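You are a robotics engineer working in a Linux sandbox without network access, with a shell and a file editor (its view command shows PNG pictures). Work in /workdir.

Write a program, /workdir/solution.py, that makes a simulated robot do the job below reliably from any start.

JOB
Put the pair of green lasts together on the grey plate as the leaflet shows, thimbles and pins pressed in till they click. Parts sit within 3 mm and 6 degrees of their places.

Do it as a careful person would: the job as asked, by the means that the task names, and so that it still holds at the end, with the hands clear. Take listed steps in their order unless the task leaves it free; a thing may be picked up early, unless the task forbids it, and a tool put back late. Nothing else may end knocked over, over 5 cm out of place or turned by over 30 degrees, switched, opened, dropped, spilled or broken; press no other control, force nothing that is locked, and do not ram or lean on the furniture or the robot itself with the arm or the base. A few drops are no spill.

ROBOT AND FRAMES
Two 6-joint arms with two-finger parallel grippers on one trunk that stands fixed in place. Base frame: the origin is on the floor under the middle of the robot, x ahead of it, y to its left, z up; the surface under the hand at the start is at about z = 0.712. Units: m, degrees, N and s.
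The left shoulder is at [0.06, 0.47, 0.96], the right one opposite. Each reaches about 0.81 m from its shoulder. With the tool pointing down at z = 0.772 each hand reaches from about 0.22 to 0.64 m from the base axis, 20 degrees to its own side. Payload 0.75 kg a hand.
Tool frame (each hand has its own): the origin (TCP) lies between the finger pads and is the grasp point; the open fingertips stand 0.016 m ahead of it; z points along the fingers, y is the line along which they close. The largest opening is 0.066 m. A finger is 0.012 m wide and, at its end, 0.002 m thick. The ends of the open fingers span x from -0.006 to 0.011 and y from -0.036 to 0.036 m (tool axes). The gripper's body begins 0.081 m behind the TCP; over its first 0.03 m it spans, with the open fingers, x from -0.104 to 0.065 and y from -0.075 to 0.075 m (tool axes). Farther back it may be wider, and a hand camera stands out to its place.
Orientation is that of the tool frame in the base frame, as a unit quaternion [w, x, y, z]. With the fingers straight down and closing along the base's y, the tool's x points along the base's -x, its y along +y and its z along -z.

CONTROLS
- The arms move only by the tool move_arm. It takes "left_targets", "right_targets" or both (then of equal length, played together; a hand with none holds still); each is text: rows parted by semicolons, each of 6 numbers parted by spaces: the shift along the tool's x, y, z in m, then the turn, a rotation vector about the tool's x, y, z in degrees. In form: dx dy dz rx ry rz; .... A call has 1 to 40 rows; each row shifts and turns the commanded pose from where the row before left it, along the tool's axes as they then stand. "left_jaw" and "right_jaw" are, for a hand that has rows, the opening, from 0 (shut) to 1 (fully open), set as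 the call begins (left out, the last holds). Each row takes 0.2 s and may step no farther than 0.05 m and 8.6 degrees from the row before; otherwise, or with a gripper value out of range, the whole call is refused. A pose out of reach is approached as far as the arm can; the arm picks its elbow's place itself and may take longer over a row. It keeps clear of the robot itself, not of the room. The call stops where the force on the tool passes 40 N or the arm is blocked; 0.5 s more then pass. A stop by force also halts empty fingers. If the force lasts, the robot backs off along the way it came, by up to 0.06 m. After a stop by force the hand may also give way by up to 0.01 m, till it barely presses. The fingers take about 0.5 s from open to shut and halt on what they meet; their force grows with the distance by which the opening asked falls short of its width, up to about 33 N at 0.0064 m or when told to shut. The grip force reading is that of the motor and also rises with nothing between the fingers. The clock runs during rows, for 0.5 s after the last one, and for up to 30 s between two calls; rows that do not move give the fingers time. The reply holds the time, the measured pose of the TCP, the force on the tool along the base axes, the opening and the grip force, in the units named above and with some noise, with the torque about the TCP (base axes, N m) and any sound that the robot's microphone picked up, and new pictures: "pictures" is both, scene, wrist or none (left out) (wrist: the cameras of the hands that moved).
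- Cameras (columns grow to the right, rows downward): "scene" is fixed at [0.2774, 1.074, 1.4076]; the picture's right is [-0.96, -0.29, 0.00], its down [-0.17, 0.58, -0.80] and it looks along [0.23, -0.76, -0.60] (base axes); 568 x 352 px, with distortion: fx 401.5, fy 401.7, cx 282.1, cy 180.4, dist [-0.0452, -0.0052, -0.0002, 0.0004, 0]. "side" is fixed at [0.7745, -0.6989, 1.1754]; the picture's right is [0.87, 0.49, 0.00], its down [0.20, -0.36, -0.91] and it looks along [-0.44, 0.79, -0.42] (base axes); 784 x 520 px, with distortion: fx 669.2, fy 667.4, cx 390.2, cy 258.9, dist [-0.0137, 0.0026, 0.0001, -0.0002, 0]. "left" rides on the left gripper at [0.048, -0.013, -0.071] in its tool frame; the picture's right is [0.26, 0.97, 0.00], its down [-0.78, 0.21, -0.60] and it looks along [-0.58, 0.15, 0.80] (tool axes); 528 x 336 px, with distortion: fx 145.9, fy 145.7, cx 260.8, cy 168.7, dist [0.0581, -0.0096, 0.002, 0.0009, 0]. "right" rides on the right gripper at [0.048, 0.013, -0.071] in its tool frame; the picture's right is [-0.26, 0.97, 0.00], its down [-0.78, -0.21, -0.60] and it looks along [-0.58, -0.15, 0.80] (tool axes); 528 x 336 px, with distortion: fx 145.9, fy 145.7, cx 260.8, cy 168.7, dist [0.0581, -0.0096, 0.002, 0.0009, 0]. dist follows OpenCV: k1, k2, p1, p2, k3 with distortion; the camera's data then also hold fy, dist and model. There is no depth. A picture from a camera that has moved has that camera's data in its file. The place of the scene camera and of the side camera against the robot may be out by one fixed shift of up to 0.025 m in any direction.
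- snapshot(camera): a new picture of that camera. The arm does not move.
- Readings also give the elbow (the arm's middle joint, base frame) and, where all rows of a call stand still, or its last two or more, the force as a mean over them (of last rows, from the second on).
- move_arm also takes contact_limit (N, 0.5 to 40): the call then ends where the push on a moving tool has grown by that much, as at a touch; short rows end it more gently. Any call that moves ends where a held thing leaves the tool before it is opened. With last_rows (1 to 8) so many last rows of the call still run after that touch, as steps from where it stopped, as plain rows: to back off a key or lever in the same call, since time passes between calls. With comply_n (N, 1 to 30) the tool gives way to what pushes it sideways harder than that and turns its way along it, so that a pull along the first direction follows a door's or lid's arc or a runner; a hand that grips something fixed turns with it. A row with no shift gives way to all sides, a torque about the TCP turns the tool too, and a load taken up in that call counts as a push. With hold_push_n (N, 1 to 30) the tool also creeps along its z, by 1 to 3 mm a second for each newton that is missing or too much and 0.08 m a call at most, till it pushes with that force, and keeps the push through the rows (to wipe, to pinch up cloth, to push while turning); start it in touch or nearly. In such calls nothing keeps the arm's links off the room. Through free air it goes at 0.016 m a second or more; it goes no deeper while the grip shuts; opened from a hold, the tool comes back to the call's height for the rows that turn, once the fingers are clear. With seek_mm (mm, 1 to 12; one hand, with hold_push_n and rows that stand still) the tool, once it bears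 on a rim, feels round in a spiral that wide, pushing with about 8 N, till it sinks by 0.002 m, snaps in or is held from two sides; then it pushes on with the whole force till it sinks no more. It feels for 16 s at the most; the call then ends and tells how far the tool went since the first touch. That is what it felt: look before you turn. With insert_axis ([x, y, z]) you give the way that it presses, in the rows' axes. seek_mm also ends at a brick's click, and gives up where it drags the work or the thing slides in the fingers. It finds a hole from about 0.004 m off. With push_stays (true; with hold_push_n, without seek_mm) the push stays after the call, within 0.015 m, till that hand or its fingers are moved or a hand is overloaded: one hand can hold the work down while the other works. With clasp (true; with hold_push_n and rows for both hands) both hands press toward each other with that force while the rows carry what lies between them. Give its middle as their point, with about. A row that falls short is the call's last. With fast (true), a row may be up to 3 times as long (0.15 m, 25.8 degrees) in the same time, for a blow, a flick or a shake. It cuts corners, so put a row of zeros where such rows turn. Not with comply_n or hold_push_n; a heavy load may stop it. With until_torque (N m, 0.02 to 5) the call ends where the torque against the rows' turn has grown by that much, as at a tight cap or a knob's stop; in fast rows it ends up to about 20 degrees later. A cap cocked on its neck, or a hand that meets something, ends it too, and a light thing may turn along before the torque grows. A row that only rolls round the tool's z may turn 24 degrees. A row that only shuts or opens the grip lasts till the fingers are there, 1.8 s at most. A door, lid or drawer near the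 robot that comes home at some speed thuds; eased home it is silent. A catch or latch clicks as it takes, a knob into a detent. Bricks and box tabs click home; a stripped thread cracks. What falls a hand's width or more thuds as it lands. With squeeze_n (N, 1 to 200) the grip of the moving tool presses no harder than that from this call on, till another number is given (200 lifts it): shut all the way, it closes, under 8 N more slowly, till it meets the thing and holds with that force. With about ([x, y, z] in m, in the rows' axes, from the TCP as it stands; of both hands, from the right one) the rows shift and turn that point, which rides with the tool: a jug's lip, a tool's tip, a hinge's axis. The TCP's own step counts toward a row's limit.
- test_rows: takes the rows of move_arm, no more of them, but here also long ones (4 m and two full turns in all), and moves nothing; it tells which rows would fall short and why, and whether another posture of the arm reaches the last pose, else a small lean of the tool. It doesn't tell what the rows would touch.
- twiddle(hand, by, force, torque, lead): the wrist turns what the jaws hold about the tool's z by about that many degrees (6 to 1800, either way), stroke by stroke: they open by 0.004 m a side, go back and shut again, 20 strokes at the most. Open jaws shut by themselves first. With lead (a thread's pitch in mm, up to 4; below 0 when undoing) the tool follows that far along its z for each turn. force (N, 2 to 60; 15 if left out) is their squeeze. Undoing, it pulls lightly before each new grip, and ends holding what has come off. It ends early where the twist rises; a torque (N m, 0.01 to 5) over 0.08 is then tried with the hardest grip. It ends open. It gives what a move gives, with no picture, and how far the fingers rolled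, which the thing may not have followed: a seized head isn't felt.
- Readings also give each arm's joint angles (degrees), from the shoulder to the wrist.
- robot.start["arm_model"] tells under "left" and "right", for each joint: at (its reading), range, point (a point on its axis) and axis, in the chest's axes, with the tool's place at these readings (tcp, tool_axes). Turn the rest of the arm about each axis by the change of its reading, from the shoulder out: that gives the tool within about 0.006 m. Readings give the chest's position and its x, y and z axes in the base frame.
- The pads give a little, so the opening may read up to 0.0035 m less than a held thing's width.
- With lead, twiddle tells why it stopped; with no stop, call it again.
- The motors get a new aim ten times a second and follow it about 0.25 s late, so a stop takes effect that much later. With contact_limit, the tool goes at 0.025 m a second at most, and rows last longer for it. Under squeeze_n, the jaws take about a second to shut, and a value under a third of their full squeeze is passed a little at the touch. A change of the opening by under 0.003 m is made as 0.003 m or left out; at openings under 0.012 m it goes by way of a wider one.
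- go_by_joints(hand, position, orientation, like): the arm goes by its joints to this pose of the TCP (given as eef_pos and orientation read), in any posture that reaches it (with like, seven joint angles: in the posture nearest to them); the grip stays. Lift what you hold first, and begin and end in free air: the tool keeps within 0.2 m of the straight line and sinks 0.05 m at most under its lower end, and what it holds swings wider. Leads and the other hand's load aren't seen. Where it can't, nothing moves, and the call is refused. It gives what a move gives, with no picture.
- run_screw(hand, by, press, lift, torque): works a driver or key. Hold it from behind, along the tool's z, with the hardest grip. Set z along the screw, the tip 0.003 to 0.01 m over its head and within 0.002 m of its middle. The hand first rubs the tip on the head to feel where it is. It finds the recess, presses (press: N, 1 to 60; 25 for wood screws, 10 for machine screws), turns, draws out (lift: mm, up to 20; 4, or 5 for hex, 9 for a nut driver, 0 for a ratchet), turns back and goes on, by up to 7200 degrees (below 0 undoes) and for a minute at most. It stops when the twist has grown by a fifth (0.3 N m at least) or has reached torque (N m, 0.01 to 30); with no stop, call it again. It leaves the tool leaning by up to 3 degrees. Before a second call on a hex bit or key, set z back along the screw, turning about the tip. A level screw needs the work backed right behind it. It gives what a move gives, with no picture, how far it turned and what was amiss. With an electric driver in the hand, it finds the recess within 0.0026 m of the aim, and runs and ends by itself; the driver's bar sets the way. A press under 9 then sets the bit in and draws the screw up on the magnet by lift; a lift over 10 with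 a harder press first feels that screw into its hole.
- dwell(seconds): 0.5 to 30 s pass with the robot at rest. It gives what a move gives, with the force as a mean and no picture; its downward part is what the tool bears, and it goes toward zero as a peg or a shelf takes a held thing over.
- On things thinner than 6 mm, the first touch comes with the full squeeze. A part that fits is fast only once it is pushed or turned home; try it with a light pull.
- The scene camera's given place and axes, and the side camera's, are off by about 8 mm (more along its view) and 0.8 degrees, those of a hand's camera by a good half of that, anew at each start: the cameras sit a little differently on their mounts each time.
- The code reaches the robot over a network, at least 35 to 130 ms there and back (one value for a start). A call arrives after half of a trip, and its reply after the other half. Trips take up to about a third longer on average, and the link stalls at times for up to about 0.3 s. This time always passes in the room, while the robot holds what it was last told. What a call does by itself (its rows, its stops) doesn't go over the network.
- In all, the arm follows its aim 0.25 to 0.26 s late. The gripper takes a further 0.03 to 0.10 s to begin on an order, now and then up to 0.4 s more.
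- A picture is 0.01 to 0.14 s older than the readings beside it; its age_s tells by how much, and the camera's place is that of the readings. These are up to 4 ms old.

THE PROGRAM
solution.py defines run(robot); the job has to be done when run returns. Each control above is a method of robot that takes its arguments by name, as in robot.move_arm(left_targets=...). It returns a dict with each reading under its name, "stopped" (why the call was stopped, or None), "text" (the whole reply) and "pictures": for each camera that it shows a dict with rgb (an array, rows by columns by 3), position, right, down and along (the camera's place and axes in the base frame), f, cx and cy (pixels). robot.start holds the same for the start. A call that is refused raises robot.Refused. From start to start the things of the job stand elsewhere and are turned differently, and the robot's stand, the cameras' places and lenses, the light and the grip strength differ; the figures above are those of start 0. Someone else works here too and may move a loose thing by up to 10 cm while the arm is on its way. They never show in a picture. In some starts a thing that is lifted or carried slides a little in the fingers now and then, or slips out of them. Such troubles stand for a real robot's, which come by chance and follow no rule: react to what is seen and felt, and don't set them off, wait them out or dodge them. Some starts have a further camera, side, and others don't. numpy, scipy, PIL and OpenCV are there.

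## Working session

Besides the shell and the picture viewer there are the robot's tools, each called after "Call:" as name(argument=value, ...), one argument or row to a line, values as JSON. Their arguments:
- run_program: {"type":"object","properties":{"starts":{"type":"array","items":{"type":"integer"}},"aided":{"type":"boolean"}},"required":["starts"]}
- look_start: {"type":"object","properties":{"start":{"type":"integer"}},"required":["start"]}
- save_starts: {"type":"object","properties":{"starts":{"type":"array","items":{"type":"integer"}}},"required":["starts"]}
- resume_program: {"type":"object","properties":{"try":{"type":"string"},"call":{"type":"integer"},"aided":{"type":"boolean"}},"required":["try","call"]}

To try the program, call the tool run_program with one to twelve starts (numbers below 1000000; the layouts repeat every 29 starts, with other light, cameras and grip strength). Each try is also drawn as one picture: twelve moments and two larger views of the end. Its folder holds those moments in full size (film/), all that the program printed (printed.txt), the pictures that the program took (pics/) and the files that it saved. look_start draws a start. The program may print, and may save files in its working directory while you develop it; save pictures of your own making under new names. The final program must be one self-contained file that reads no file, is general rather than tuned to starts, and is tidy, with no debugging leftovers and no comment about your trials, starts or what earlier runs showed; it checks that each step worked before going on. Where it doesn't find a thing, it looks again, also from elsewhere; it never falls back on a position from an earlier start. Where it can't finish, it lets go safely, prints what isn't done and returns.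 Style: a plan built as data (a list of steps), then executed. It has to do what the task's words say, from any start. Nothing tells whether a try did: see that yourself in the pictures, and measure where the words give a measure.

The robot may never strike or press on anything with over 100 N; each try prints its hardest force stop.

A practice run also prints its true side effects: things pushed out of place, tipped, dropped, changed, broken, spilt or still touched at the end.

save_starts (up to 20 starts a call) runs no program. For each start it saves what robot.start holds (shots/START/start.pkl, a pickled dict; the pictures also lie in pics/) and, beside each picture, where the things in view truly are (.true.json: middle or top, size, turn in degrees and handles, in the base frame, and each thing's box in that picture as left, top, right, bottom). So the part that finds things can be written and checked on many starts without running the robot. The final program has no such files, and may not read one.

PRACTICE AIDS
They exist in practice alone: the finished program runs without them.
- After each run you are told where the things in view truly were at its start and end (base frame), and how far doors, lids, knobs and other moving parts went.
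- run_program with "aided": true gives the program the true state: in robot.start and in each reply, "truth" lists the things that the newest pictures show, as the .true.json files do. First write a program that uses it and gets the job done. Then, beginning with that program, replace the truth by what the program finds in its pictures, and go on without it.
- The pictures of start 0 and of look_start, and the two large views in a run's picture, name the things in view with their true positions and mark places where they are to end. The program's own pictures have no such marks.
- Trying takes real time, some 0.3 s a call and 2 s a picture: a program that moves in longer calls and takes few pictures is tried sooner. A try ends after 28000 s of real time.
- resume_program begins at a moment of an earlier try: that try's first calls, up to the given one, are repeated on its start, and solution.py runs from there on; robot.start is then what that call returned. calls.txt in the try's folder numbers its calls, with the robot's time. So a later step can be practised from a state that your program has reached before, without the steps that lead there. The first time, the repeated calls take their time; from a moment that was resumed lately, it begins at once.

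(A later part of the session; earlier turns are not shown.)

```bash
cd /workdir && cat src/50_things.py src/60_bench.py
```

```text
# ---------------------------------------------------------------- the things of the job

DOWN = about("y", 180)


def at(x=0.0, y=0.0, z=0.0, yaw=0.0):
    """A level pose given in mm."""
    return flat(x * MM, y * MM, yaw, z * MM)


def lying(height, tilt):
    return pose((0, 0, height * MM), about("y", tilt))


class Kind:
    """A shape: how it rests on the bench, in how many turns about its z it looks the same, and in how many nearly so."""

    def __init__(self, mesh, rest=at(), turns=1, flips=2, grey=False):
        self.mesh, self.rest, self.flips, self.grey = mesh, rest, flips, grey
        self.middle = (mesh.points.min(0) + mesh.points.max(0)) / 2
        self.radius = np.linalg.norm(mesh.points - self.middle, axis=1).max()
        self.spins = [at(yaw=360 * k / turns) for k in range(turns)]

    def lookalikes(self, frame):
        """The poses of a resting thing that are easily taken for the given one."""
        middle = pose(carry(frame, self.middle))
        return [middle @ at(yaw=360 * k / self.flips) @ inverse(middle) @ frame for k in range(self.flips)]


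PLATE = Kind(plate_mesh(border=False))
HEEL = Kind(heel_mesh(), flips=4, grey=True)
BODY = {"left": Kind(body_mesh()), "right": Kind(body_mesh().mirrored())}
BLOCK = {"left": Kind(block_mesh()), "right": Kind(block_mesh().mirrored())}
GREEN = (*BODY.values(), *BLOCK.values())
THIMBLE = Kind(thimble_mesh(), lying(6.7, 85.3), 36, grey=True)
PIN = Kind(pin_mesh(), at(z=47.5), 24, 1)
TIE = Kind(tie_mesh(), at(z=26), 2, 1)
RACK = Kind(rack_mesh(), turns=2, flips=1)
REST = Kind(box(55, 13, 22, "brass").plain(), turns=2, flips=1)


class Thing:
    """A thing on the bench or in a hand; while held, its pose counts in the tool's frame."""

    def __init__(self, belief, name, kind):
        self.name, self.kind = name, kind
        self.pose = Estimate(belief, np.eye(4), spread(1, 1))
        self.known = self.checked = self.measured = self.seated = False
        self.holder = self.origin = None

    @property
    def frame(self):
        return self.holder.tool @ self.pose.value if self.holder else self.pose.value

    @property
    def middle(self):
        return carry(self.frame, self.kind.middle)

    @property
    def points(self):
        return carry(self.frame, self.kind.mesh.points)

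    def put(self, frame, doubt):
        self.pose.reset(frame, doubt)
        self.known, self.holder = True, None

    def attach(self, arm):
        back = np.kron(np.eye(2), arm.tool[:3, :3].T)
        terms = [(self.pose, back)] + [(estimate, -back @ effect) for estimate, effect in arm.effects(self.frame[:3, 3])]
        self.pose.recast(inverse(arm.tool) @ self.frame, terms)
        self.holder, arm.held, self.seated = arm, self, False

    def detach(self):
        arm = self.holder
        self.pose.recast(self.frame, [(self.pose, np.kron(np.eye(2), arm.tool[:3, :3]))] + arm.effects(self.frame[:3, 3]))
        self.holder = arm.held = None


def loose_doubt(mm, degrees):
    """The doubt of a thing that may have slid and turned on what it stands on."""
    return spread([mm, mm, 0.1], [0.1, 0.1, degrees])


# ---------------------------------------------------------------- free space

STAND_FRONT, STAND_TOP = 0.175, 0.833
CLUTTER_HEIGHT = 0.07


class Terrain:
    """The heights of everything on the bench, widened by various margins.

    Beyond the things that were seen, clutter is feared; it counts in the two widest maps only.
    """

    LOW, CELL, SHAPE = np.array([0.0, -0.9]), 2 * MM, (450, 900)

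    def __init__(self, things, cleared):
        heights = np.full(self.SHAPE, TABLE, np.float32)
        heights[:int(STAND_FRONT / self.CELL) + 1] = STAND_TOP
        for thing in things:
            faces = thing.points[thing.kind.mesh.faces[thing.kind.mesh.solid]]
            tops, layer = faces[..., 2].max(1), np.zeros_like(heights)
            for k in np.argsort(tops):
                cv2.fillConvexPoly(layer, self.cells(faces[k])[:, ::-1].copy(), float(tops[k]))
            heights = np.maximum(heights, layer)
        clutter = TABLE + np.clip(1.5 * (self.outside(np.r_[cleared, cleared * [0, 1, 1]]) - 0.025), 0, CLUTTER_HEIGHT)
        feared = np.maximum(heights, clutter)
        self.near, self.close, self.wide, self.far = (cv2.dilate(layer, cv2.getStructuringElement(cv2.MORPH_ELLIPSE, (n, n)))
                                                      for layer, n in ((heights, 3), (heights, 5), (feared, 11), (feared, 25)))

    def outside(self, points):
        """How far each cell lies outside the hull of some points."""
        cells = np.ones(self.SHAPE, np.uint8)
        if len(points):
            cv2.fillConvexPoly(cells, cv2.convexHull(self.cells(points)[:, ::-1].copy()), 0)
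        return np.minimum(cv2.distanceTransform(cells, cv2.DIST_L2, 3), 500) * self.CELL

    def cells(self, points):
        return np.clip(((points[..., :2] - self.LOW) / self.CELL).round(), 0, np.array(self.SHAPE) - 1).astype(np.int32)

    def height(self, points):
        return self.near[tuple(self.cells(points).T)]

    def gaps(self, points, heights):
        """How far each point is above one of the height maps."""
        return points[:, 2] - heights[tuple(self.cells(points).T)]

    def climb(self, points):
        """How far a set of points has to rise to travel safely."""
        return max(0.022 - self.gaps(points, self.far).min(), TABLE + CLUTTER_HEIGHT + 0.015 - points[:, 2].min(), 0)


# ---------------------------------------------------------------- travelling and looking

def attitude(toward, lean, yaw):
    """A tool that points down, turned by `yaw`, with its fingers tipped by `lean` toward a heading."""
    return about("z", toward) @ about("y", -lean) @ about("z", yaw - toward) @ DOWN


class Bench:
    """Both arms and all the things."""

    def __init__(self, robot):
        self.belief = Belief()
        self.arms = {side: Arm(robot, side, self.belief) for side in SIGN}
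        kinds = {"plate": PLATE, "rack": RACK, "tie": TIE, "rest": REST}
        for side in SIGN:
            kinds.update({f"{side} body": BODY[side], f"{side} block": BLOCK[side], f"{side} heel plate": HEEL,
                          f"{side} thimble": THIMBLE, f"{side} pin": PIN})
        self.things = {name: Thing(self.belief, name, kind) for name, kind in kinds.items()}
        self.plate, self.cleared, self.duds, self.active = self.things["plate"], np.zeros((0, 3)), [], None

    def standing(self):
        return [thing for thing in self.things.values() if thing.known and not thing.holder]

    def nearest(self, point):
        return self.arms["left" if point[1] > 0 else "right"]

    def clear(self, thing):
        """Notes that the bench is free of clutter as far as a thing that was surely seen."""
        self.cleared, thing.checked = np.r_[self.cleared, thing.points[::5]], True

    def terrain(self, without=None):
        return Terrain([thing for thing in self.standing() if thing is not without], self.cleared)

    def bulk(self, arm, opening=None):
        """Points of a hand and of what it holds, in the tool's frame."""
        points = hand_points(arm.opening if opening is None else opening)
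        return np.r_[points, carry(arm.held.pose.value, arm.held.kind.mesh.points)] if arm.held else points

    def travel(self, arm, tool, opening=None, descend=True):
        """Goes straight up, across above everything, and straight down to a pose."""
        if self.active not in (None, arm):
            self.park(self.active)
        self.active = arm
        terrain, bulk = self.terrain(), np.r_[self.bulk(arm), self.bulk(arm, opening)]

        def column(foot):
            rise = terrain.climb(carry(foot, bulk))
            path = [joints_for(arm.side, shifted(foot, UP * h), 0) for h in np.linspace(0, rise, int(rise / 0.02) + 2)]
            return [angles for angles in path if angles is not None]

        up, down = [arm.angles] + column(arm.tool)[1:], column(tool)[::-1]
        if not down:
            raise Setback(f"the {arm.side} arm cannot reach a pose")
        across = np.linspace(up[-1], down[0], int(np.abs(down[0] - up[-1])[:3].max() / 3 + np.abs(down[0] - up[-1]).max() / 12) + 3)
        lifts = np.zeros(len(across))
        for k, angles in enumerate(across[1:-1], 1):
            while lifts[k] < 25 and terrain.climb(carry(chain(arm.side, angles - [0, lifts[k], 0, 0, 0, 0])[0], bulk)) > 2 * MM:
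                lifts[k] += 0.5
        across[1:-1, 1] -= np.maximum.reduce([lifts[:-2], lifts[1:-1], lifts[2:]])
        if opening is not None and len(up) > 2:
            arm.follow(up[1:])
            up = up[-1:]
        arm.follow([*up[1:], *across[1:], *down[1:] * descend], opening)

    def park(self, arm):
        self.travel(arm, arm.home)
        arm.go_home()
        self.active = None

    def viewpoint(self, arm, target, distance, yaw=None, lean=0, aside=0):
        """A reachable pose, as near as can be to the one asked, with the target in the camera's free band."""
        toward, terrain, bulk = heading(target - shoulder(arm.side)), self.terrain(), self.bulk(arm)
        yaw = toward if yaw is None else yaw
        for further, more, spin in itertools.product((0, 0.025, 0.05, 0.08), (0, 8, 16, 24, 32, 40, 50, -10, -20),
                                                     (0, 30, -30, 60, -60, 180)):
            rotation = attitude(toward + aside * (more < 20), lean + more, yaw + spin)
            eye = target - (distance + further) * rotation @ about("y", -4)[:, 2]
            tool = pose(eye - rotation @ arm.mount.value[:3, 3], rotation)
            if joints_for(arm.side, tool, 6) is not None and terrain.gaps(carry(tool, bulk), terrain.wide).min() > 0.015:
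                return tool
        return None

    def look_at(self, arm, target, distance, yaw=0, lean=0, aside=0):
        """Looks at a point; the turn of the tool counts from the arm's own direction. Returns a list of views."""
        tool = self.viewpoint(arm, target, distance, heading(target - shoulder(arm.side)) + yaw, lean, aside)
        if tool is None:
            return []
        self.travel(arm, tool, None if arm.held else WIDEST)
        return [self.look(arm)[0]]

    def photograph(self, arm):
        view = arm.picture()
        if arm.opening > 0.06 and np.trace(arm.mount.doubt[:3, :3]) > (0.4 * MM) ** 2:
            self.sight_fingers(view, arm)
        mask_fingers(view, arm.tool, arm.opening)
        return view

    def look(self, arm, first=None, leeway=None):
        """Takes a picture and learns from every known thing in it; returns the view and the fits."""
        view = self.photograph(arm)
        things = [thing for thing in self.things.values() if thing.known and thing.checked and thing.kind is not REST]
        for thing in things:
            if thing is not self.plate and not thing.holder:
                thing.pose.loosen(loose_doubt(0.25, 0.25 * MM / thing.kind.radius / DEG))
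        order = sorted(things, key=lambda thing: (thing is not first, -thing.kind.radius))
        return view, {thing: self.sight(view, arm, thing, leeway=leeway if thing is first else None) for thing in order}

    def sight_fingers(self, view, arm):
        """Learns where the camera sits on the hand from where it sees the fingers."""
        tool = arm.tool
        rates = self.belief.rates([(arm.mount, -lever(tool[:3, 3] - view.camera[:3, 3]) @ np.kron(np.eye(2), tool[:3, :3]))])
        doubt = rates @ self.belief.doubt @ rates.T + spread(0.3, 0.3)
        fit = Fit(view, fingers_mesh(arm.opening), tool, doubt, blurs=(14, 12, 10, 8, 6, 5, 4, 3, 2, 1.4, 1, 0.7))
        if fit.quality > 0.6:
            self.belief.learn(rates, doubt, step_to(tool, fit.frame), fit.doubt)
            view.camera = arm.camera
        return fit

    def in_line(self, view, thing):
        """The triangles of the other things that may be seen before or behind a thing."""
        eye, out = view.camera[:3, 3], {}
        for other in self.things.values():
            if other.known and other is not thing:
                rays = np.array([thing.middle, other.middle]) - eye
                reach = np.arcsin(np.minimum([thing.kind.radius, other.kind.radius] / np.linalg.norm(rays, axis=1), 1))
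                if angle(*rays) < reach.sum() / DEG:
                    out[other] = other.points[other.kind.mesh.triangles]
        return out

    def sight(self, view, arm, thing, hints=(), leeway=None):
        """Fits one thing to a fresh view, and learns from it if the fit is sound.

        The further doubt `leeway` is granted only if the thing then fits clearly better. Otherwise a held
        thing looks as it did before, and teaches nothing.
        """
        frame, ray = thing.frame, thing.middle - view.camera[:3, 3]
        place, distance = frame[:3, 3], np.linalg.norm(ray)
        if distance > 0.26 + thing.kind.radius * 1.5 or not view.shows(thing.points[::3]).any():
            return None
        terms = [(arm.mount, -lever(place - view.camera[:3, 3]) @ np.kron(np.eye(2), arm.tool[:3, :3]))]
        terms += [(estimate, -effect) for estimate, effect in arm.effects(place)]
        if thing.holder:
            terms += [(thing.pose, np.kron(np.eye(2), thing.holder.tool[:3, :3]))] + thing.holder.effects(place)
        else:
            terms += [(thing.pose, np.eye(6))]
        rates = self.belief.rates(terms)
        blur = 0.002 * distance / thing.kind.radius
        doubt = rates @ self.belief.doubt @ rates.T + spread(1.2 * distance, blur / DEG)
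        doubt[:3, :3] += np.outer(ray, ray) * blur ** 2
        others, backed = self.in_line(view, thing), copy.copy(view)
        backed.greenery = [triangles for other, triangles in others.items() if other.kind in GREEN]
        fit = best_fit(backed, thing.kind.mesh, frame, doubt, others.values(), hints)
        if leeway is not None:
            axes = rates[:, thing.pose.slot]
            moved = best_fit(backed, thing.kind.mesh, frame, doubt + axes @ leeway @ axes.T, others.values())
            if moved.sound and min(moved.worth - fit.worth, moved.quality - fit.quality) > 0.07:
                thing.pose.loosen(leeway)
                return self.sight(view, arm, thing, [moved.frame])
        if fit.sound and (leeway is None or not thing.holder):
            self.belief.learn(rates, doubt, step_to(frame, fit.frame), fit.doubt)
            view.camera = arm.camera
        return fit
```

```bash
cd /workdir && cat src/65_survey.py src/70_plan.py
```

```text
# ---------------------------------------------------------------- surveying the bench

OVERVIEWS = [(0.40, 0.02), (0.33, 0.05), (0.48, 0.05), (0.40, 0.2), (0.36, -0.12)]
# Views of the plate for calibration: distance, turn of the tool, lean, and the lean's direction.
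CALIBRATION_VIEWS = [(0.24, 70, 15, 0), (0.2, 0, 32, 50), (0.2, -80, 32, -50), (0.18, -150, 15, 0), (0.17, 150, 35, 0)]
CLOSE_VIEWS = [(50, 25, 50), (-20, 5, 0)]
SWEEPS = {"left": (0.04, 0.115, 0.19, 0.265, 0.33), "right": (0.04, 0.115, 0.19, 0.265, 0.34, 0.41, 0.47)}


def find_plate(bench, arm):
    """Looks for the plate from high up, from one place after another."""
    plate, bordered = bench.plate, plate_mesh(border=True)
    for x, y in [plate.frame[:2, 3]] * plate.known + [(x, y * SIGN[arm.side]) for x, y in OVERVIEWS]:
        bench.travel(arm, bench.viewpoint(arm, np.array([x, y, TABLE]), 0.33, yaw=0), WIDEST)
        view = bench.photograph(arm)
        guesses = Chart([view], (0.2, -0.35), (0.7, 0.35), 4 * MM).candidates(bordered, PLATE.rest, 3)
        fit = max((best_fit(view, bordered, guess @ at(yaw=yaw), spread([5, 5, 10], 3))
                   for _, guess in guesses for yaw in (0, 90, 180, 270)), key=lambda fit: fit.worth)
        if fit.weakest > 0.5 and fit.worth > 0.6:
            if not plate.known:
                plate.put(flat(*fit.frame[:2, 3], heading(fit.frame[:, 0])), loose_doubt(30, 8))
            if bench.sight(view, arm, plate, [fit.frame]).sound:
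                plate.checked = True
                return
    raise Setback("the plate is not in sight")


def sweep(bench, arm):
    """Overlapping pictures of the bench, from the plate outward on the arm's own side."""
    views, sign = [], SIGN[arm.side]
    for offset in SWEEPS[arm.side]:
        tool = bench.viewpoint(arm, bench.plate.frame[:3, 3] + [0, sign * offset, 0], 0.22, -90 * sign)
        if tool is not None:
            bench.travel(arm, tool)
            views.append(bench.look(arm)[0])
    return views


def colourfulness(view, kind, frame):
    """How far from grey the picture is where a thing would be."""
    points = carry(frame, kind.middle + 0.6 * (kind.mesh.points - kind.middle))
    colours = view.sample(view.rgb, view.pixels(points)[None])[0]
    return np.median(np.ptp(colours, axis=1) / (colours.max(1) + 25))


def appraise(views, kind, guess):
    """How well a thing at about a guessed pose fits the nearest views, and its better pose."""
    middle, marks, doubt, jitter = carry(guess, kind.middle), [], loose_doubt(3, 10), spread(0.8, 0.3)
    views = [view for view in views if view.shows(carry(guess, kind.mesh.points)).mean() > 0.7]
    for view in sorted(views, key=lambda view: np.linalg.norm(view.camera[:3, 3] - middle))[:5 if kind.grey else 3]:
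        fit = best_fit(view, kind.mesh, guess, doubt + jitter)
        if fit.count:
            tinge = kind.grey * max(colourfulness(view, kind, fit.frame) - 0.13, 0)
            marks.append(fit.quality - 0.003 * fit.surprise - tinge)
        if fit.sound:
            guess = nudged(guess, doubt @ np.linalg.solve(doubt + jitter, step_to(guess, fit.frame)))
            doubt = loose_doubt(1.5, 4)
    return (sum(marks) + 0.12) / (len(marks) + 0.3), guess


def identify(bench, views, thing, low, high):
    """Puts a thing where it most likely is within a stretch of the bench, or leaves it unknown."""
    kind, thing.known, thing.checked = thing.kind, False, False
    views = [view.without([other.points for other in bench.standing()]) for view in views]
    terrain, found = bench.terrain(), [(0.55, None)]
    chart = Chart(views, low, high, 1.5 * MM if kind.grey else 3 * MM)
    guesses = [(score, guess) for score, guess in chart.candidates(kind.mesh, kind.rest, 30)
               if terrain.height(carry(guess, kind.middle)) < TABLE + MM
               and all(np.linalg.norm(guess[:2, 3] - dud) > 0.015 for dud in bench.duds)]
    for score, guess in guesses[:14 if kind.grey else 3]:
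        found += [(mark + 0.7 * score, frame) for mark, frame in (appraise(views, kind, g) for g in kind.lookalikes(guess))]
    thing.found = sorted(found[1:], key=lambda pair: -pair[0])
    frame = max(found, key=lambda pair: pair[0])[1]
    if frame is not None:
        thing.put(frame, loose_doubt(2, 4))


def find_pin(bench, views, pin):
    """Puts a pin in whichever hole of the rack shows one that is not spoken for."""
    rack, pin.known = bench.things["rack"], False
    holes = [rack.frame @ at(x) @ PIN.rest for x in RACK_HOLES] * rack.known
    others = [thing.frame[:3, 3] for thing in bench.standing() if thing.kind is PIN]
    found = [appraise(views, PIN, hole) for hole in holes if all(np.linalg.norm(hole[:3, 3] - o) > 0.015 for o in others)]
    mark, frame = max(found + [(0.5, None)], key=lambda pair: pair[0])
    if frame is not None:
        pin.put(frame, spread([1.5, 1.5, 0.3], 1.5))


def seek(bench, views, thing, low, high):
    """Searches a stretch of the bench for a thing, and for what it stands on."""
    if thing.kind is PIN:
        return find_pin(bench, views, thing)
    if thing.kind is TIE:
        bench.things["rest"].known = False
    identify(bench, views, thing, low, high)
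    if thing.known and thing.kind is TIE:
        bench.things["rest"].put(thing.frame @ inverse(TIE.rest), loose_doubt(1, 1))


def stretch(bench, side=None):
    """The corners of the part of the bench where the parts lie, or of one side of it."""
    x, y = bench.plate.frame[:2, 3]
    return (x - 0.17, y - 0.53 * (side != "left")), (x + 0.17, y + 0.39 * (side != "right"))


def survey(bench):
    """Calibrates both arms on the plate and finds all parts."""
    views = []
    for arm in bench.arms.values():
        arm.go_home()
    for arm in bench.arms.values():
        find_plate(bench, arm)
        for view in CALIBRATION_VIEWS:
            bench.look_at(arm, bench.plate.middle, *view)
        views += sweep(bench, arm)
    bench.plate.pose.observe(bench.plate.frame, spread(0.02, 0.01))
    bench.clear(bench.plate)
    for thing in sorted(bench.things.values(), key=lambda thing: (thing.kind.grey, -thing.kind.radius)):
        if thing.kind not in (PLATE, REST):
            seek(bench, views, thing, *stretch(bench, thing.name.split()[0] if thing.kind in GREEN else None))
            if thing.known and not thing.kind.grey:
                bench.clear(thing)
    for kind in (HEEL, THIMBLE, PIN):
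        left, right = (thing for thing in bench.things.values() if thing.kind is kind)
        if left.known and right.known and left.middle[1] < right.middle[1]:
            left.pose, right.pose = right.pose, left.pose


def inspect(bench, thing):
    """Looks at a resting thing closely from two sides, and tells whether it is there."""
    arm, kind, thing.checked = bench.nearest(thing.middle), thing.kind, False
    views = [view for way in CLOSE_VIEWS for view in bench.look_at(arm, thing.middle, 0.11 + kind.radius, *way)]
    screens = [other.points for other in bench.standing() if other.kind in (*BODY.values(), TIE) and other is not thing]
    views = [view.without(screens) for view in views]
    thing.found = [appraise(views, kind, frame) for frame in kind.lookalikes(thing.frame)]
    mark, frame = max(thing.found, key=lambda pair: pair[0])
    thing.known = mark > 0.55
    if thing.known:
        thing.put(frame, loose_doubt(2, 3))
        bench.clear(thing)
    return thing.known


def locate(bench, thing):
    """Makes sure where a loose thing is; if it is not where it was, searches around there and then everywhere."""
    was = thing.middle if thing.known else None
    if thing.known and inspect(bench, thing):
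        return
    bench.duds = []
    for nearby in (True, False)[was is None:]:
        if nearby:
            arm, spot = bench.nearest(was), np.r_[was[:2], TABLE]
            views = [view for dy in (-0.07, 0, 0.07) for view in bench.look_at(arm, spot + [0, dy, 0], 0.2, 90 * np.sign(dy))]
            corners = was[:2] - 0.14, was[:2] + 0.14
        else:
            views, corners = [view for arm in bench.arms.values() for view in sweep(bench, arm)], stretch(bench)
        if thing.kind is PIN:
            seek(bench, views, bench.things["rack"], *corners)
        for _ in range(2 if nearby else 5):
            seek(bench, views, thing, *corners)
            if not thing.known:
                break
            bench.duds.append(thing.frame[:2, 3])
            if inspect(bench, thing):
                return
    raise Setback(f"the {thing.name} is not in sight")


# ---------------------------------------------------------------- seats and grasps

class Seat:
    """Where a part belongs, and how it goes in; all heights count from its final place, in mm.

    It first meets its seat with the point `tip` at the height `entry`, and is let go at the height `release`.
    Till it is near its entry it keeps `aside` of its place.
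    """

    def __init__(self, bases, local, tip=(0, 0, 0), entry=0.0, release=0.0, aside=(0, 0, 0)):
        self.bases, self.local, self.tip, self.aside = bases, local, np.array(tip) * MM, np.array(aside) * MM
        self.entry, self.release = entry * MM, release * MM

    def frame(self, bench):
        frames = [bench.things[name].frame for name in self.bases] or [np.eye(4)]
        if len(frames) == 2:
            left, right = (frame[:3, 3] for frame in frames)
            frames = [pose((left + right) / 2, about("z", heading(left - right)))]
        return frames[0] @ self.local

    def error(self, bench, thing):
        """The step from a thing to the nearest of the poses in which it sits."""
        steps = [step_to(thing.frame, self.frame(bench) @ spin) for spin in thing.kind.spins]
        step = min(steps, key=lambda step: np.linalg.norm(step[3:]))
        return step * [1, 1, 1, 1, 1, len(steps) <= 2]


SEATS = {"tie": Seat(["left thimble", "right thimble"], at(z=16), (0, 0, -22), entry=22)}
for hand, sense in SIGN.items():
    SEATS.update({
        f"{hand} heel plate": Seat(["plate"], at(-50.6, 43.3 * sense, POCKET_FLOOR), entry=2.2),
        f"{hand} body": Seat(["plate"], at(0, 42 * sense, PLATE_TOP), (-25, 0, 0), entry=11),
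        f"{hand} thimble": Seat([f"{hand} body"], at(BORE[0], BORE[1] * sense, CROWN - 13), (0, 0, -16), entry=29, release=20.5),
        f"{hand} block": Seat([f"{hand} body"], at(0.2, 0, STEP), (DOWEL[0], DOWEL[1] * sense, 0), entry=6.5, aside=(4, 0, 0)),
        f"{hand} pin": Seat([f"{hand} block"], at(PIN_HOLE[0], PIN_HOLE[1] * sense, CROWN - STEP), (0, 0, -44), entry=44, release=27)})


class Grasp:
    """A way to hold a part: where the fingertips are on it, how wide it is there, and how the tool stands, in mm and degrees.

    With a positive pitch the camera rises. The part may turn by `play` out of the plane of the jaws.
    """

    def __init__(self, point, width, yaw, pitch, roll=0, cost=0.0, play=0.7, depth=0.0, spare=14):
        rotation = about("z", yaw) @ DOWN @ about("y", pitch) @ about("x", roll)
        self.pad = FINGERTIP - UP * depth * MM
        self.tool = pose(np.array(point) * MM - rotation @ self.pad, rotation)
        self.width, self.cost, self.play = width * MM, cost, play
        self.opening = min(self.width + spare * MM, WIDEST)
        self.hand = hand_points(self.opening)


def grasps(point, width, pitches, rolls, **more):
    """Grasps from both ends at all the leans given, the upright ones preferred."""
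    return [Grasp(point, width, yaw, pitch, roll, abs(pitch) / 25 + abs(roll) / 6, **more)
            for yaw in (0, 180) for pitch in pitches for roll in rolls]


LEANS = (0, 10, -10, 20, -20, 30, -30)
GRASPS = {
    HEEL: grasps((-0.5, 0, 5.2), 25.1, LEANS, (0,), play=4)
    + [Grasp((-0.5, y, 5.2 + abs(pitch) / 25), 4.6, yaw, pitch, cost=0.8 + abs(pitch) / 25, play=8)
       for y in (-10.2, 10.2) for yaw in range(0, 360, 45) for pitch in (0, 15, -15, 30, -30, -42)],
    THIMBLE: [Grasp((0, 0, 0), 11.3, 0, pitch, cost=cost + (depth < 2) * 1.5, depth=depth, spare=11) for depth in (2.2, 0.8)
              for pitch, cost in ((55, 0), (62, 0.4), (70, 1.2), (47, 0.4), (-55, 1.5), (-65, 2), (80, 3), (90, 3), (-80, 3))],
    PIN: [Grasp((0, 0, 7), 12.3, 0, pitch, cost=abs(pitch + 10) / 25 + (pitch > 0), depth=3.5)
          for pitch in (0, -10, -20, -30, -40, -48, -55, 20, 35, 50)],
    TIE: grasps((0, 0, 7), 15.5, LEANS + (40, -40), (0, 6, -6), depth=3.5)}
for hand, sense in SIGN.items():
    GRASPS[BODY[hand]] = grasps((-10, 1.5 * sense, 15), 52, LEANS, (0, 6, -6, 12, -12), play=3, depth=2)
    GRASPS[BLOCK[hand]] = grasps((-8, 1.2 * sense, 4.5), 45, LEANS + (15, -15, 25, -25), (0, 5, -5), play=4, spare=11)
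PRESSES = {kind: [Grasp((0, 0, top), 0, 0, pitch, cost=abs(pitch) / 10, spare=opening) for pitch in LEANS]
           for kind, top, opening in ((THIMBLE, 16, 7), (PIN, 15, 0))}


def strain(side, tool, hand, terrain, rise=0.05):
    """How awkward a pose is for an arm; endless if it is out of reach or the hand would touch something."""
    joints = joints_for(side, tool, 4)
    if joints is None or joints_for(side, shifted(tool, UP * rise), 0) is None:
        return np.inf
    points, tips = carry(tool, hand), hand[:, 2] > -0.005
    if terrain.gaps(points[tips], terrain.near).min() < 0.5 * MM or terrain.gaps(points[~tips], terrain.close).min() < 1.5 * MM:
        return np.inf
    crowding = np.interp(terrain.gaps(points[~tips], terrain.wide).min(), [-0.04, -0.005, 0.012], [5, 1.5, 0])
    limits = np.array([(50 - joints[2]) / 15, (28 - joints[4]) / 12, (abs(joints[5]) - 150) / 20])
    return crowding + np.maximum(limits, 0).sum() + abs(joints[5]) / 600 + abs(joints[2] - 90) / 120


def best_spin(side, frame, kind, held, hand, terrain, rise=0.05):
    """The least strain in holding a thing at a pose, and the turn about its axis that gives it."""
    return min(((strain(side, frame @ spin @ held, hand, terrain, rise), spin) for spin in kind.spins), key=lambda pair: pair[0])


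def ways(bench, thing, frame, terrain, choices, rise=0.05):
    """The strain of each choice of arm and grasp that can hold a thing at a pose."""
    strains = {(side, grasp): best_spin(side, frame, thing.kind, grasp.tool, grasp.hand, terrain, rise)[0] for side, grasp in choices}
    return {choice: value for choice, value in strains.items() if value < np.inf}


def cheapest(starts, ends):
    both = [(starts[choice] + ends[choice] + choice[1].cost, choice) for choice in starts if choice in ends]
    return min(both, key=lambda pair: pair[0], default=(np.inf, None))


def free_spots(bench, thing, terrain):
    """Poses at which a thing can be set down on the bench between the other things."""
    kind, outside = thing.kind, terrain.outside(bench.cleared)
    (x0, y0), (x1, y1) = stretch(bench)
    for x, y, yaw in itertools.product(np.arange(x0, x1, 0.025), np.arange(y0, y1, 0.025), range(0, 360, 30)):
        frame = flat(x, y, yaw) @ kind.rest
        cells = tuple(terrain.cells(carry(frame, kind.mesh.points[::2])).T)
        if outside[cells].max() == 0 and terrain.wide[cells].max() < TABLE + MM:
            yield frame


def choose(bench, thing, seat):
    """The arm, grasp and seat for a thing's next move: its own seat, or a spot on the way where it can be taken anew."""
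    terrain, goal = bench.terrain(without=thing), seat.frame(bench)
    choices = list(itertools.product(SIGN, GRASPS[thing.kind]))
    starts = ways(bench, thing, thing.frame, terrain, choices)
    ends = ways(bench, thing, shifted(goal, UP * seat.release), terrain, choices, seat.entry - seat.release + 0.02)
    cost, choice = cheapest(starts, ends)
    if cost > 4 and thing.kind not in (PIN, TIE):
        halfway = (thing.frame[:2, 3] + 2 * goal[:2, 3]) / 3 - [0.05, 0]
        spots = sorted(free_spots(bench, thing, terrain), key=lambda spot: np.linalg.norm(spot[:2, 3] - halfway))
        for count, spot in enumerate(spots):
            there, first = cheapest(starts, ways(bench, thing, spot, terrain, starts))
            onward = cheapest(ways(bench, thing, spot, terrain, ends), ends)[0] if first else np.inf
            if 2 + there / 2 + onward < cost:
                cost, choice, seat = 2 + there / 2 + onward, first, Seat([], spot)
            if cost < 3.5 + count / 60:
                break
    if choice is None:
        raise Setback(f"there is no way to move the {thing.name}")
    thing.cost = cost
    return bench.arms[choice[0]], choice[1], seat
```

```bash
cd /workdir && cat src/80_work.py src/90_run.py dev/m1.py dev/note.py dev/rec.py dev/mk.py dev/show.py tmp/pl.py
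```

```text
# ---------------------------------------------------------------- picking and placing

# Where a part is tried when it does not go in where its seat is seen, in mm.
TRIALS = [(0, 0), (0, 0), (1.2, 0), (-1.2, 0), (0, 1.2), (0, -1.2)]


def sees(bench, arm, thing, leeway=None):
    fit = bench.look(arm, thing, leeway)[1].get(thing)
    return fit is not None and fit.sound


def about_pads(arm, mm, degrees):
    """The doubt of a held thing that may slide and turn about the place where the fingers touch it."""
    carried = lever(arm.held.pose.value[:3, 3] - arm.grasp.pad)
    return carried @ spread(mm, degrees) @ carried.T


def grips(arm):
    return max(arm.grasp.width - 7 * MM, 1.2 * MM) < arm.opening < arm.grasp.width + 4 * MM


def watch(bench, arm):
    """Makes sure that the held thing is still in the fingers, and learns how it may have slid."""
    play = arm.grasp.play + 1
    seen = any(sees(bench, arm, arm.held, about_pads(arm, [3 * k, 0.5, 3 * k], [play, 8 * k, play])) for k in (1, 2.5))
    require(grips(arm), f"the {arm.held.name} has left the fingers")
    return seen


def pick(bench, arm, thing, grasp):
    """Takes a thing in a grasp and lifts it clear."""
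    spin = best_spin(arm.side, thing.frame, thing.kind, grasp.tool, grasp.hand, bench.terrain(without=thing))[1]

    def goal(height):
        return shifted(thing.frame @ spin @ grasp.tool, UP * height)

    bench.travel(arm, goal(0.02), grasp.opening, descend=False)
    for height in (0.03, 5 * MM):
        require(sees(bench, arm, thing, loose_doubt(3, 6)), f"the {thing.name} is not where it was")
        arm.approach(goal(height), grasp.pad)
    require(sees(bench, arm, thing, loose_doubt(3, 6)), f"the {thing.name} is not between the fingers")
    arm.settle(goal(0), grasp.pad, 0.9 * MM, 0.8 * MM, 6)
    note("at grasp", arm, thing, arm.miss(goal(0), grasp.pad))
    arm.grasp, thing.origin = grasp, thing.frame
    arm.grip(min(grasp.width + 3 * MM, grasp.opening))
    arm.grip(0)
    require(grips(arm), f"the fingers have missed the {thing.name}")
    thing.pose.loosen(spread([1.5, 1.5, 0.3], [1, 1, 4]))
    thing.attach(arm)
    thing.pose.observe(inverse(spin @ grasp.tool), about_pads(arm, [20, 35 * grasp.width + 0.1, 20], [grasp.play, 30, grasp.play]))
    sees(bench, arm, thing)
    note("in hand", arm, thing, step_to(inverse(spin @ grasp.tool), thing.pose.value))
    if thing.kind in (PIN, TIE):
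        require(arm.glide(shifted(arm.tool, UP * 0.02), grasp.pad, 0.03, 30, 4 * MM) < 5 * MM, f"the {thing.name} is stuck")
    arm.rise(0.02)
    watch(bench, arm)
    note("lifted", arm, thing, step_to(inverse(spin @ grasp.tool), thing.pose.value))


def place(bench, arm, seat):
    """Brings the held thing into a seat and lets it go."""
    thing, depth = arm.held, seat.entry - seat.release
    spin = best_spin(arm.side, shifted(seat.frame(bench), UP * seat.release), thing.kind, inverse(thing.pose.value),
                     arm.grasp.hand, bench.terrain(), depth + 0.02)[1]

    def goal(height, aside=np.zeros(3)):
        return shifted(seat.frame(bench) @ pose(aside) @ spin @ inverse(thing.pose.value), UP * height)

    def tip():
        return carry(thing.pose.value, seat.tip)

    bench.travel(arm, goal(seat.entry + 0.012, seat.aside), descend=False)
    for height in (0.012, 4 * MM):
        watch(bench, arm)
        arm.approach(goal(seat.entry + height, seat.aside), tip())
    for trial in TRIALS:
        aside = np.r_[trial, 0] * MM
        for _ in range(3):
            seen = watch(bench, arm)
            miss = arm.miss(goal(seat.entry + 2.5 * MM, aside), tip())
            note(f"hover {seen}", arm, thing, miss)
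            arm.settle(goal(seat.entry + 2.5 * MM, aside), tip(), 0.7 * MM, 1.5 * MM, 6)
            if np.hypot(*miss[:2]) < 2 * MM:
                break
        short = arm.glide(goal(seat.release - 0.5 * MM, aside), tip(), depth - 2 * MM)
        note(f"down, short {short / MM:.1f}", arm, thing, arm.miss(goal(seat.release), tip()))
        if short < max(3.5 * MM, depth - 5 * MM) or not seat.bases:
            return let_go(arm)
        arm.rise(short + 3.5 * MM - depth)
    raise Setback(f"the {thing.name} does not go in")


def let_go(arm):
    opening = min(arm.grasp.width + 8 * MM, arm.grasp.opening)
    arm.held.detach()
    arm.grip(opening)
    arm.rise(0.03)


def measure(bench, arm, thing, seat, ways):
    """Looks at a thing that was just let go, and returns how far it is from its seat, in mm and degrees."""
    fall = min(seat.error(bench, thing)[2], 0)
    thing.pose.loosen(spread([1, 1, 1 - fall / MM / 2], MM / thing.kind.radius / DEG))
    thing.pose.value = shifted(thing.frame, UP * fall * 0.7)
    seen = sees(bench, arm, thing, spread(3, 6))
    for yaw, lean, aside in ways if seen else CLOSE_VIEWS:
        tool = bench.viewpoint(arm, thing.middle, 0.1 + thing.kind.radius, heading(thing.middle - shoulder(arm.side)) + yaw, lean, aside)
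        if tool is not None:
            bench.travel(arm, tool, WIDEST)
            seen = sees(bench, arm, thing, spread(3, 6))
    note(f"measured {seen}", arm, thing, seat.error(bench, thing))
    require(seen, f"the {thing.name} is not seen in its place")
    return misfit(bench, thing, seat)


def misfit(bench, thing, seat):
    """How far a thing is off its seat: sideways and upward in mm, tilted and turned in degrees."""
    error = seat.error(bench, thing)
    return np.array([np.hypot(*error[:2]) / MM, -error[2] / MM, np.hypot(*error[3:5]) / DEG, abs(error[5]) / DEG])


def trust_seat(bench, thing, seat):
    """Takes in that a thing stands level on its seat."""
    thing.pose.loosen(spread([0, 0, 0.5], [0.5, 0.5, 0]))
    thing.pose.observe(nudged(thing.frame, seat.error(bench, thing)), spread([3, 3, 0.1], [0.1, 0.1, 3]))


def recover(bench):
    """After a setback, puts back whatever is in the hand and takes the arm to its resting pose."""
    arm = bench.active
    if arm is None:
        return
    thing = arm.held
    if thing and grips(arm):
        entry = SEATS[thing.name].entry if thing.kind in (PIN, TIE) else 0
        try:
            arm.rise(0.015)
            place(bench, arm, Seat([], thing.origin, SEATS[thing.name].tip / MM, entry / MM))
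        except Setback as setback:
            print(setback)
    if arm.held:
        thing.detach()
    arm.grip(np.clip(arm.opening + 8 * MM, 0.02, WIDEST))
    bench.park(arm)


# ---------------------------------------------------------------- the steps of the job

def fit(bench, thing, attempt):
    """Moves a part to its seat, or to a spot from which it can be taken there. Tells whether it now sits."""
    seat = SEATS[thing.name]
    if not thing.measured:
        locate(bench, thing)
    thing.measured = False
    arm, grasp, target = choose(bench, thing, seat)
    note(f"== {thing.name} cost {thing.cost:.1f} {'seat' if target is seat else 'relay'}", arm, thing)
    pick(bench, arm, thing, grasp)
    place(bench, arm, target)
    if target is not seat:
        return False
    loose = thing.kind in PRESSES
    off = measure(bench, arm, thing, seat, CLOSE_VIEWS[:2 * (not loose)])
    limits = [3.5, 45, 12, 180] if loose else [2.3, 1.5, 2.4, 4] if attempt < 3 else [3, 2.5, 5, 6]
    thing.seated = bool((off < limits).all())
    thing.measured = not thing.seated
    if thing.seated and not loose:
        trust_seat(bench, thing, seat)
    return thing.seated


def press(bench, thing, attempt):
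    """Pushes a thimble or a pin home with the fingertips. Tells whether it has clicked."""
    seat, terrain = SEATS[thing.name], bench.terrain(without=thing)
    if not thing.seated and not fit(bench, thing, attempt):
        return False
    strains = ways(bench, thing, seat.frame(bench), terrain, list(itertools.product(SIGN, PRESSES[thing.kind])), 0.04)
    require(strains, f"no hand can press the {thing.name}")
    side, touch = min(strains, key=lambda choice: strains[choice] + choice[1].cost)
    arm, spin = bench.arms[side], best_spin(side, seat.frame(bench), thing.kind, touch.tool, touch.hand, terrain, 0.04)[1]

    def goal(height):
        return shifted(seat.frame(bench) @ spin @ touch.tool, UP * height - seat.error(bench, thing)[:3] * [1, 1, 0])

    def proud():
        return max(-seat.error(bench, thing)[2], 0)

    bench.travel(arm, goal(proud() + 0.015), touch.opening)
    seen = sees(bench, arm, thing, spread([2, 2, 6], 4))
    arm.approach(goal(proud() + 4 * MM), FINGERTIP)
    thing.seated = sees(bench, arm, thing) or seen
    require(thing.seated, f"the {thing.name} is not in its hole")
    arm.settle(goal(proud() + 3 * MM), FINGERTIP, 0.7 * MM, 1.5 * MM, 5)
    snaps = arm.snaps
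    note("press", arm, thing, arm.miss(goal(0), FINGERTIP))
    with contextlib.suppress(Setback):
        arm.glide(goal(-6 * MM), FINGERTIP, 0.06, 36, 3 * MM)
    note(f"pressed {arm.snaps - snaps}", arm, thing, arm.miss(goal(0), FINGERTIP))
    left = -arm.miss(goal(0), FINGERTIP)[2]
    arm.rise(0.025)
    thing.pose.loosen(spread([0.5, 0.5, 1], 1))
    thing.pose.value = shifted(thing.frame, UP * (np.clip(left, 0, proud()) - proud()))
    clicked = arm.snaps > snaps
    if clicked:
        trust_seat(bench, thing, seat)
    return clicked or attempt >= 2 and measure(bench, arm, thing, seat, CLOSE_VIEWS)[1] < 1.5


# ---------------------------------------------------------------- the job

PLAN = [
    (fit, "left heel plate"), (fit, "right heel plate"),
    (fit, "left body"), (fit, "right body"),
    (fit, "left thimble"), (press, "left thimble"), (fit, "right thimble"), (press, "right thimble"),
    (fit, "left block"), (fit, "right block"),
    (fit, "left pin"), (press, "left pin"), (fit, "right pin"), (press, "right pin"),
    (fit, "tie")]
ATTEMPTS = 9


def carry_out(bench, action, name):
    """Repeats a step till it is done, recovering from setbacks; tells whether it was."""
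    for attempt in range(ATTEMPTS):
        try:
            if action(bench, bench.things[name], attempt):
                return True
        except Setback as setback:
            print(f"{action.__name__} {name}: {setback}")
            say(f"!!!! {setback}")
            recover(bench)
    return False


def work(bench, steps):
    while steps and carry_out(bench, *steps[0]):
        save(bench, str(len(PLAN) - len(steps) + 1))
        steps.pop(0)
    recover(bench)
    for action, name in steps:
        print(f"Not done: {action.__name__} the {name}")
def run(robot):
    robot = Recorder(robot)
    try:
        if 'STATE' in globals(): b = restore(robot, STATE); steps = PLAN[STATE['step']:]
        else: b = Bench(robot); survey(b); save(b, '0'); steps = PLAN[:]
        work(b, steps[:globals().get('LIMIT')])
    except Exception:
        say(traceback.format_exc(), True)
TRUE = {'heel plate': 'heel plate', 'body': 'last body', 'thimble': 'steel thimble', 'block': 'instep block', 'pin': 'brass pin', 'tie': 'pair tie', 'plate': 'pairing plate', 'rack': 'pin rack', 'rest': 'tie rest'}
def truth_of(robot, thing):
    key = next(v for k, v in TRUE.items() if thing.name.endswith(k))
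    T = [t for t in (robot.truth or []) if t['name'].endswith(key) and 'centre' in t]
    return min(T, key=lambda t: np.linalg.norm(t['centre'] - thing.middle)) if T else None
NOTES = open('notes.txt', 'w')
def say(s, loud=False):
    NOTES.write(s + '\n'); NOTES.flush()
    if loud: print(s, flush=True)
def note(what, arm, thing, step=None):
    r = arm.reply; s = f"{arm.robot.n:4d} {what:14s} {arm.side[0]} op {arm.opening/MM:.1f} F {np.round(r[arm.side+'_ft_force']).astype(int)}"
    if step is not None: s += ' d ' + ' '.join(f'{v:.1f}' for v in step[:3]/MM) + ' | ' + ' '.join(f'{v:.1f}' for v in step[3:]/DEG)
    t = truth_of(arm.robot, thing)
    if t: s += f"  T {np.round(np.array(t['centre'])/MM).astype(int)} y{t['yaw']:.0f} t{t['tilt']} est {np.round(thing.middle/MM,1)} y{heading(thing.frame[:,0]):.0f} t{angle(thing.frame[:3,2],UP):.0f}"
    if r.get('heard'): s += ' ' + str(r['heard']).upper()
    say(s)
def save(bench, name):
    arms = bench.arms.values(); robot = next(iter(arms)).robot
    state = dict(n=robot.n, doubt=bench.belief.doubt, values=[e.value for e in bench.belief.estimates], cleared=bench.cleared, active=bench.active and bench.active.side,
                 arms={a.side: dict(joints=a.joints, aim=a.aim, push=a.push, extra_lag=a.extra_lag, tints=a.tints, opening=a.opening, reply={k: v for k, v in a.reply.items() if k != 'pictures'}) for a in arms},
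                 things={n: dict(slot=t.pose.slot.start // 6, known=t.known, checked=t.checked, seated=t.seated) for n, t in bench.things.items()},
                 start={k: v for k, v in robot.start.items()})
    pickle.dump(state, open(f'state_{name}.pkl', 'wb'))
    say(f'saved {name} {robot.n}')
def restore(robot, state):
    robot.start = state['start']; bench = Bench(robot); bench.belief.doubt = state['doubt'].copy(); bench.cleared = state['cleared']
    for e, v in zip(bench.belief.estimates, state['values']): e.value = v
    bench.active = bench.arms.get(state['active'])
    for side, d in state['arms'].items(): bench.arms[side].__dict__.update(d)
    for n, d in state['things'].items():
        t = bench.things[n]; t.pose = bench.belief.estimates[d['slot']]; t.known, t.checked, t.seated = d['known'], d['checked'], d['seated']
    robot.n = state['n']
    return bench
FITS = open('fits.pkl', 'wb'); _best_fit, _sight, NOW = best_fit, Bench.sight, []
def best_fit(view, mesh, guess, doubt, others=(), hints=()):
    fit = _best_fit(view, mesh, guess, doubt, others, hints)
    if NOW:
        b, arm, thing = NOW[-1]; tint = np.mean(arm.tints or [np.ones(3)], 0)
        pickle.dump(dict(n=arm.robot.n, side=arm.side, name=thing.name, held=bool(thing.holder), guess=guess, doubt=doubt, camera=view.camera, tool=arm.tool, opening=arm.opening, balance=tint.mean() / tint,
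                         frames={k: t.frame for k, t in b.things.items() if t.known}, frame=fit.frame, after=fit.doubt, worth=fit.worth, surprise=fit.surprise, count=fit.count, sound=fit.sound), FITS); FITS.flush()
    return fit
def sight(self, view, arm, thing, *a, **k):
    NOW.append((self, arm, thing))
    try: return _sight(self, view, arm, thing, *a, **k)
    finally: NOW.pop()
Bench.sight = sight
import pickle, time, os, traceback, sys
np.set_printoptions(precision=2, suppress=True, linewidth=200)
class Recorder:
    def __init__(s, robot):
        s.robot, s.start, s.Refused, s.log = robot, robot.start, robot.Refused, []
        s.f = open('log.pkl', 'wb'); pickle.dump(('start', {}, robot.start), s.f); s.n = 0; s.truth = robot.start.get('truth')
    def __getattr__(s, name):
        if name.startswith('__'): raise AttributeError(name)
        def call(**kw):
            r = getattr(s.robot, name)(**kw); s.n += 1; r['n'] = s.n
            pickle.dump((name, kw, r), s.f); s.f.flush(); s.truth = r.get('truth') or s.truth
            if r.get('heard') or r.get('stopped'): say(f"{s.n:4d} ** heard {r.get('heard')} stopped {r.get('stopped')}")
            return r
        return call
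# mk.py RUN STATE : writes dev/state.py
import sys,pickle,base64,zlib
run,name=sys.argv[1:3]; st=pickle.load(open(f'/workdir/runs/{run}/state_{name}.pkl','rb'))
if 'start' not in st: st['start']=pickle.load(open(f'/workdir/runs/{run}/log.pkl','rb'))[2]
st['step']=int(sys.argv[3] if len(sys.argv)>3 else name); st['start']=dict(st['start']); st['start']['pictures']={k:{a:b for a,b in p.items() if a!='rgb'} for k,p in st['start']['pictures'].items()}
open('/workdir/dev/state.py','w').write('import base64,zlib\nSTATE=pickle.loads(zlib.decompress(base64.b64decode(%r)))\n'%base64.b64encode(zlib.compress(pickle.dumps(st))))
print('call',st['n'])
# show.py RUN NAME N0 N1 [bare]
exec(open('/workdir/dev/lib.py').read())
run,name,a,b=sys.argv[1:5]; R=replies(run); F={}
for f in fits(run):
    if name in f['name'] and int(a)<=f['n']<=int(b): F.setdefault((f['n'],f['name']),[]).append(f)
F=[v[2] if len(v)>2 else v[0] for v in F.values()]
if len(F)>12: F=[F[i] for i in np.linspace(0,len(F)-1,12).astype(int)]
grid([crop(R,f,size=380,bare='bare' in sys.argv) for f in F],4)
exec(open('/workdir/dev/lib.py').read())
def setup(s):
    b=Bench(Replay('012_start19')); T=things(s); g=lambda n:sorted([t for t in T if t['name']==n],key=lambda t:-t['centre'][1])
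    def put(name,t,dyaw=0):
        th=b.things[name]; f=flat(0,0,t['yaw']+dyaw)@th.kind.rest; m=carry(f,th.kind.middle); th.put(shifted(f,np.r_[np.array(t['centre'][:2])-m[:2],0]),spread(1,1)); b.clear(th)
    put('plate',g('pairing plate')[0],90); put('tie',g('pair tie')[0]); b.things['rest'].put(b.things['tie'].frame@inverse(TIE.rest),spread(1,1))
    P=g('brass pin'); c=np.mean([p['centre'] for p in P],0); put('rack',dict(centre=c,yaw=heading(np.array(P[0]['centre'])-P[1]['centre'])))
    for k,side in enumerate(SIGN):
        put(side+' body',g(side+' last body')[0]); put(side+' block',g(side+' instep block')[0]); put(side+' heel plate',g('heel plate')[k]); put(side+' thimble',g('steel thimble')[k],180*(s//29%2)); put(side+' pin',P[k])
    return b
for s in map(int,sys.argv[1:]):
    try: b=setup(s)
    except Exception as e: print(s,'no data',e); continue
    o=[]; t0=time.time()
    for name in [f'{h} {n}' for n in('heel plate','body','thimble','block','pin') for h in SIGN]+['tie']:
        th=b.things[name]; w=''
        try:
          for leg in range(3):
            arm,g,seat=choose(b,th,SEATS[name]); w+=f'{arm.side[0].upper()}{th.cost:.1f}'; th.put(seat.frame(b),spread(1,1))
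            if seat is SEATS[name]: break
            w+='>'
        except Setback:
          ter=b.terrain(without=th); ch=list(itertools.product(SIGN,GRASPS[th.kind])); S=SEATS[name]
          st=ways(b,th,th.frame,ter,ch); en=ways(b,th,shifted(S.frame(b),UP*S.release),ter,ch)
          w+=f'FAIL(at {th.middle[:2]} yaw {heading(th.frame[:,2 if th.kind is THIMBLE else 0]):.0f} starts {len(st)} ends {len(en)} spots {len(list(free_spots(b,th,ter)))})'; th.put(SEATS[name].frame(b),spread(1,1))
        if 'F' in w or '>' in w or th.cost>2.5: o.append(name[0]+name.split()[-1][:2]+' '+w)
    if o: print(s,f'{time.time()-t0:.0f}s',' '.join(o),flush=True)
```

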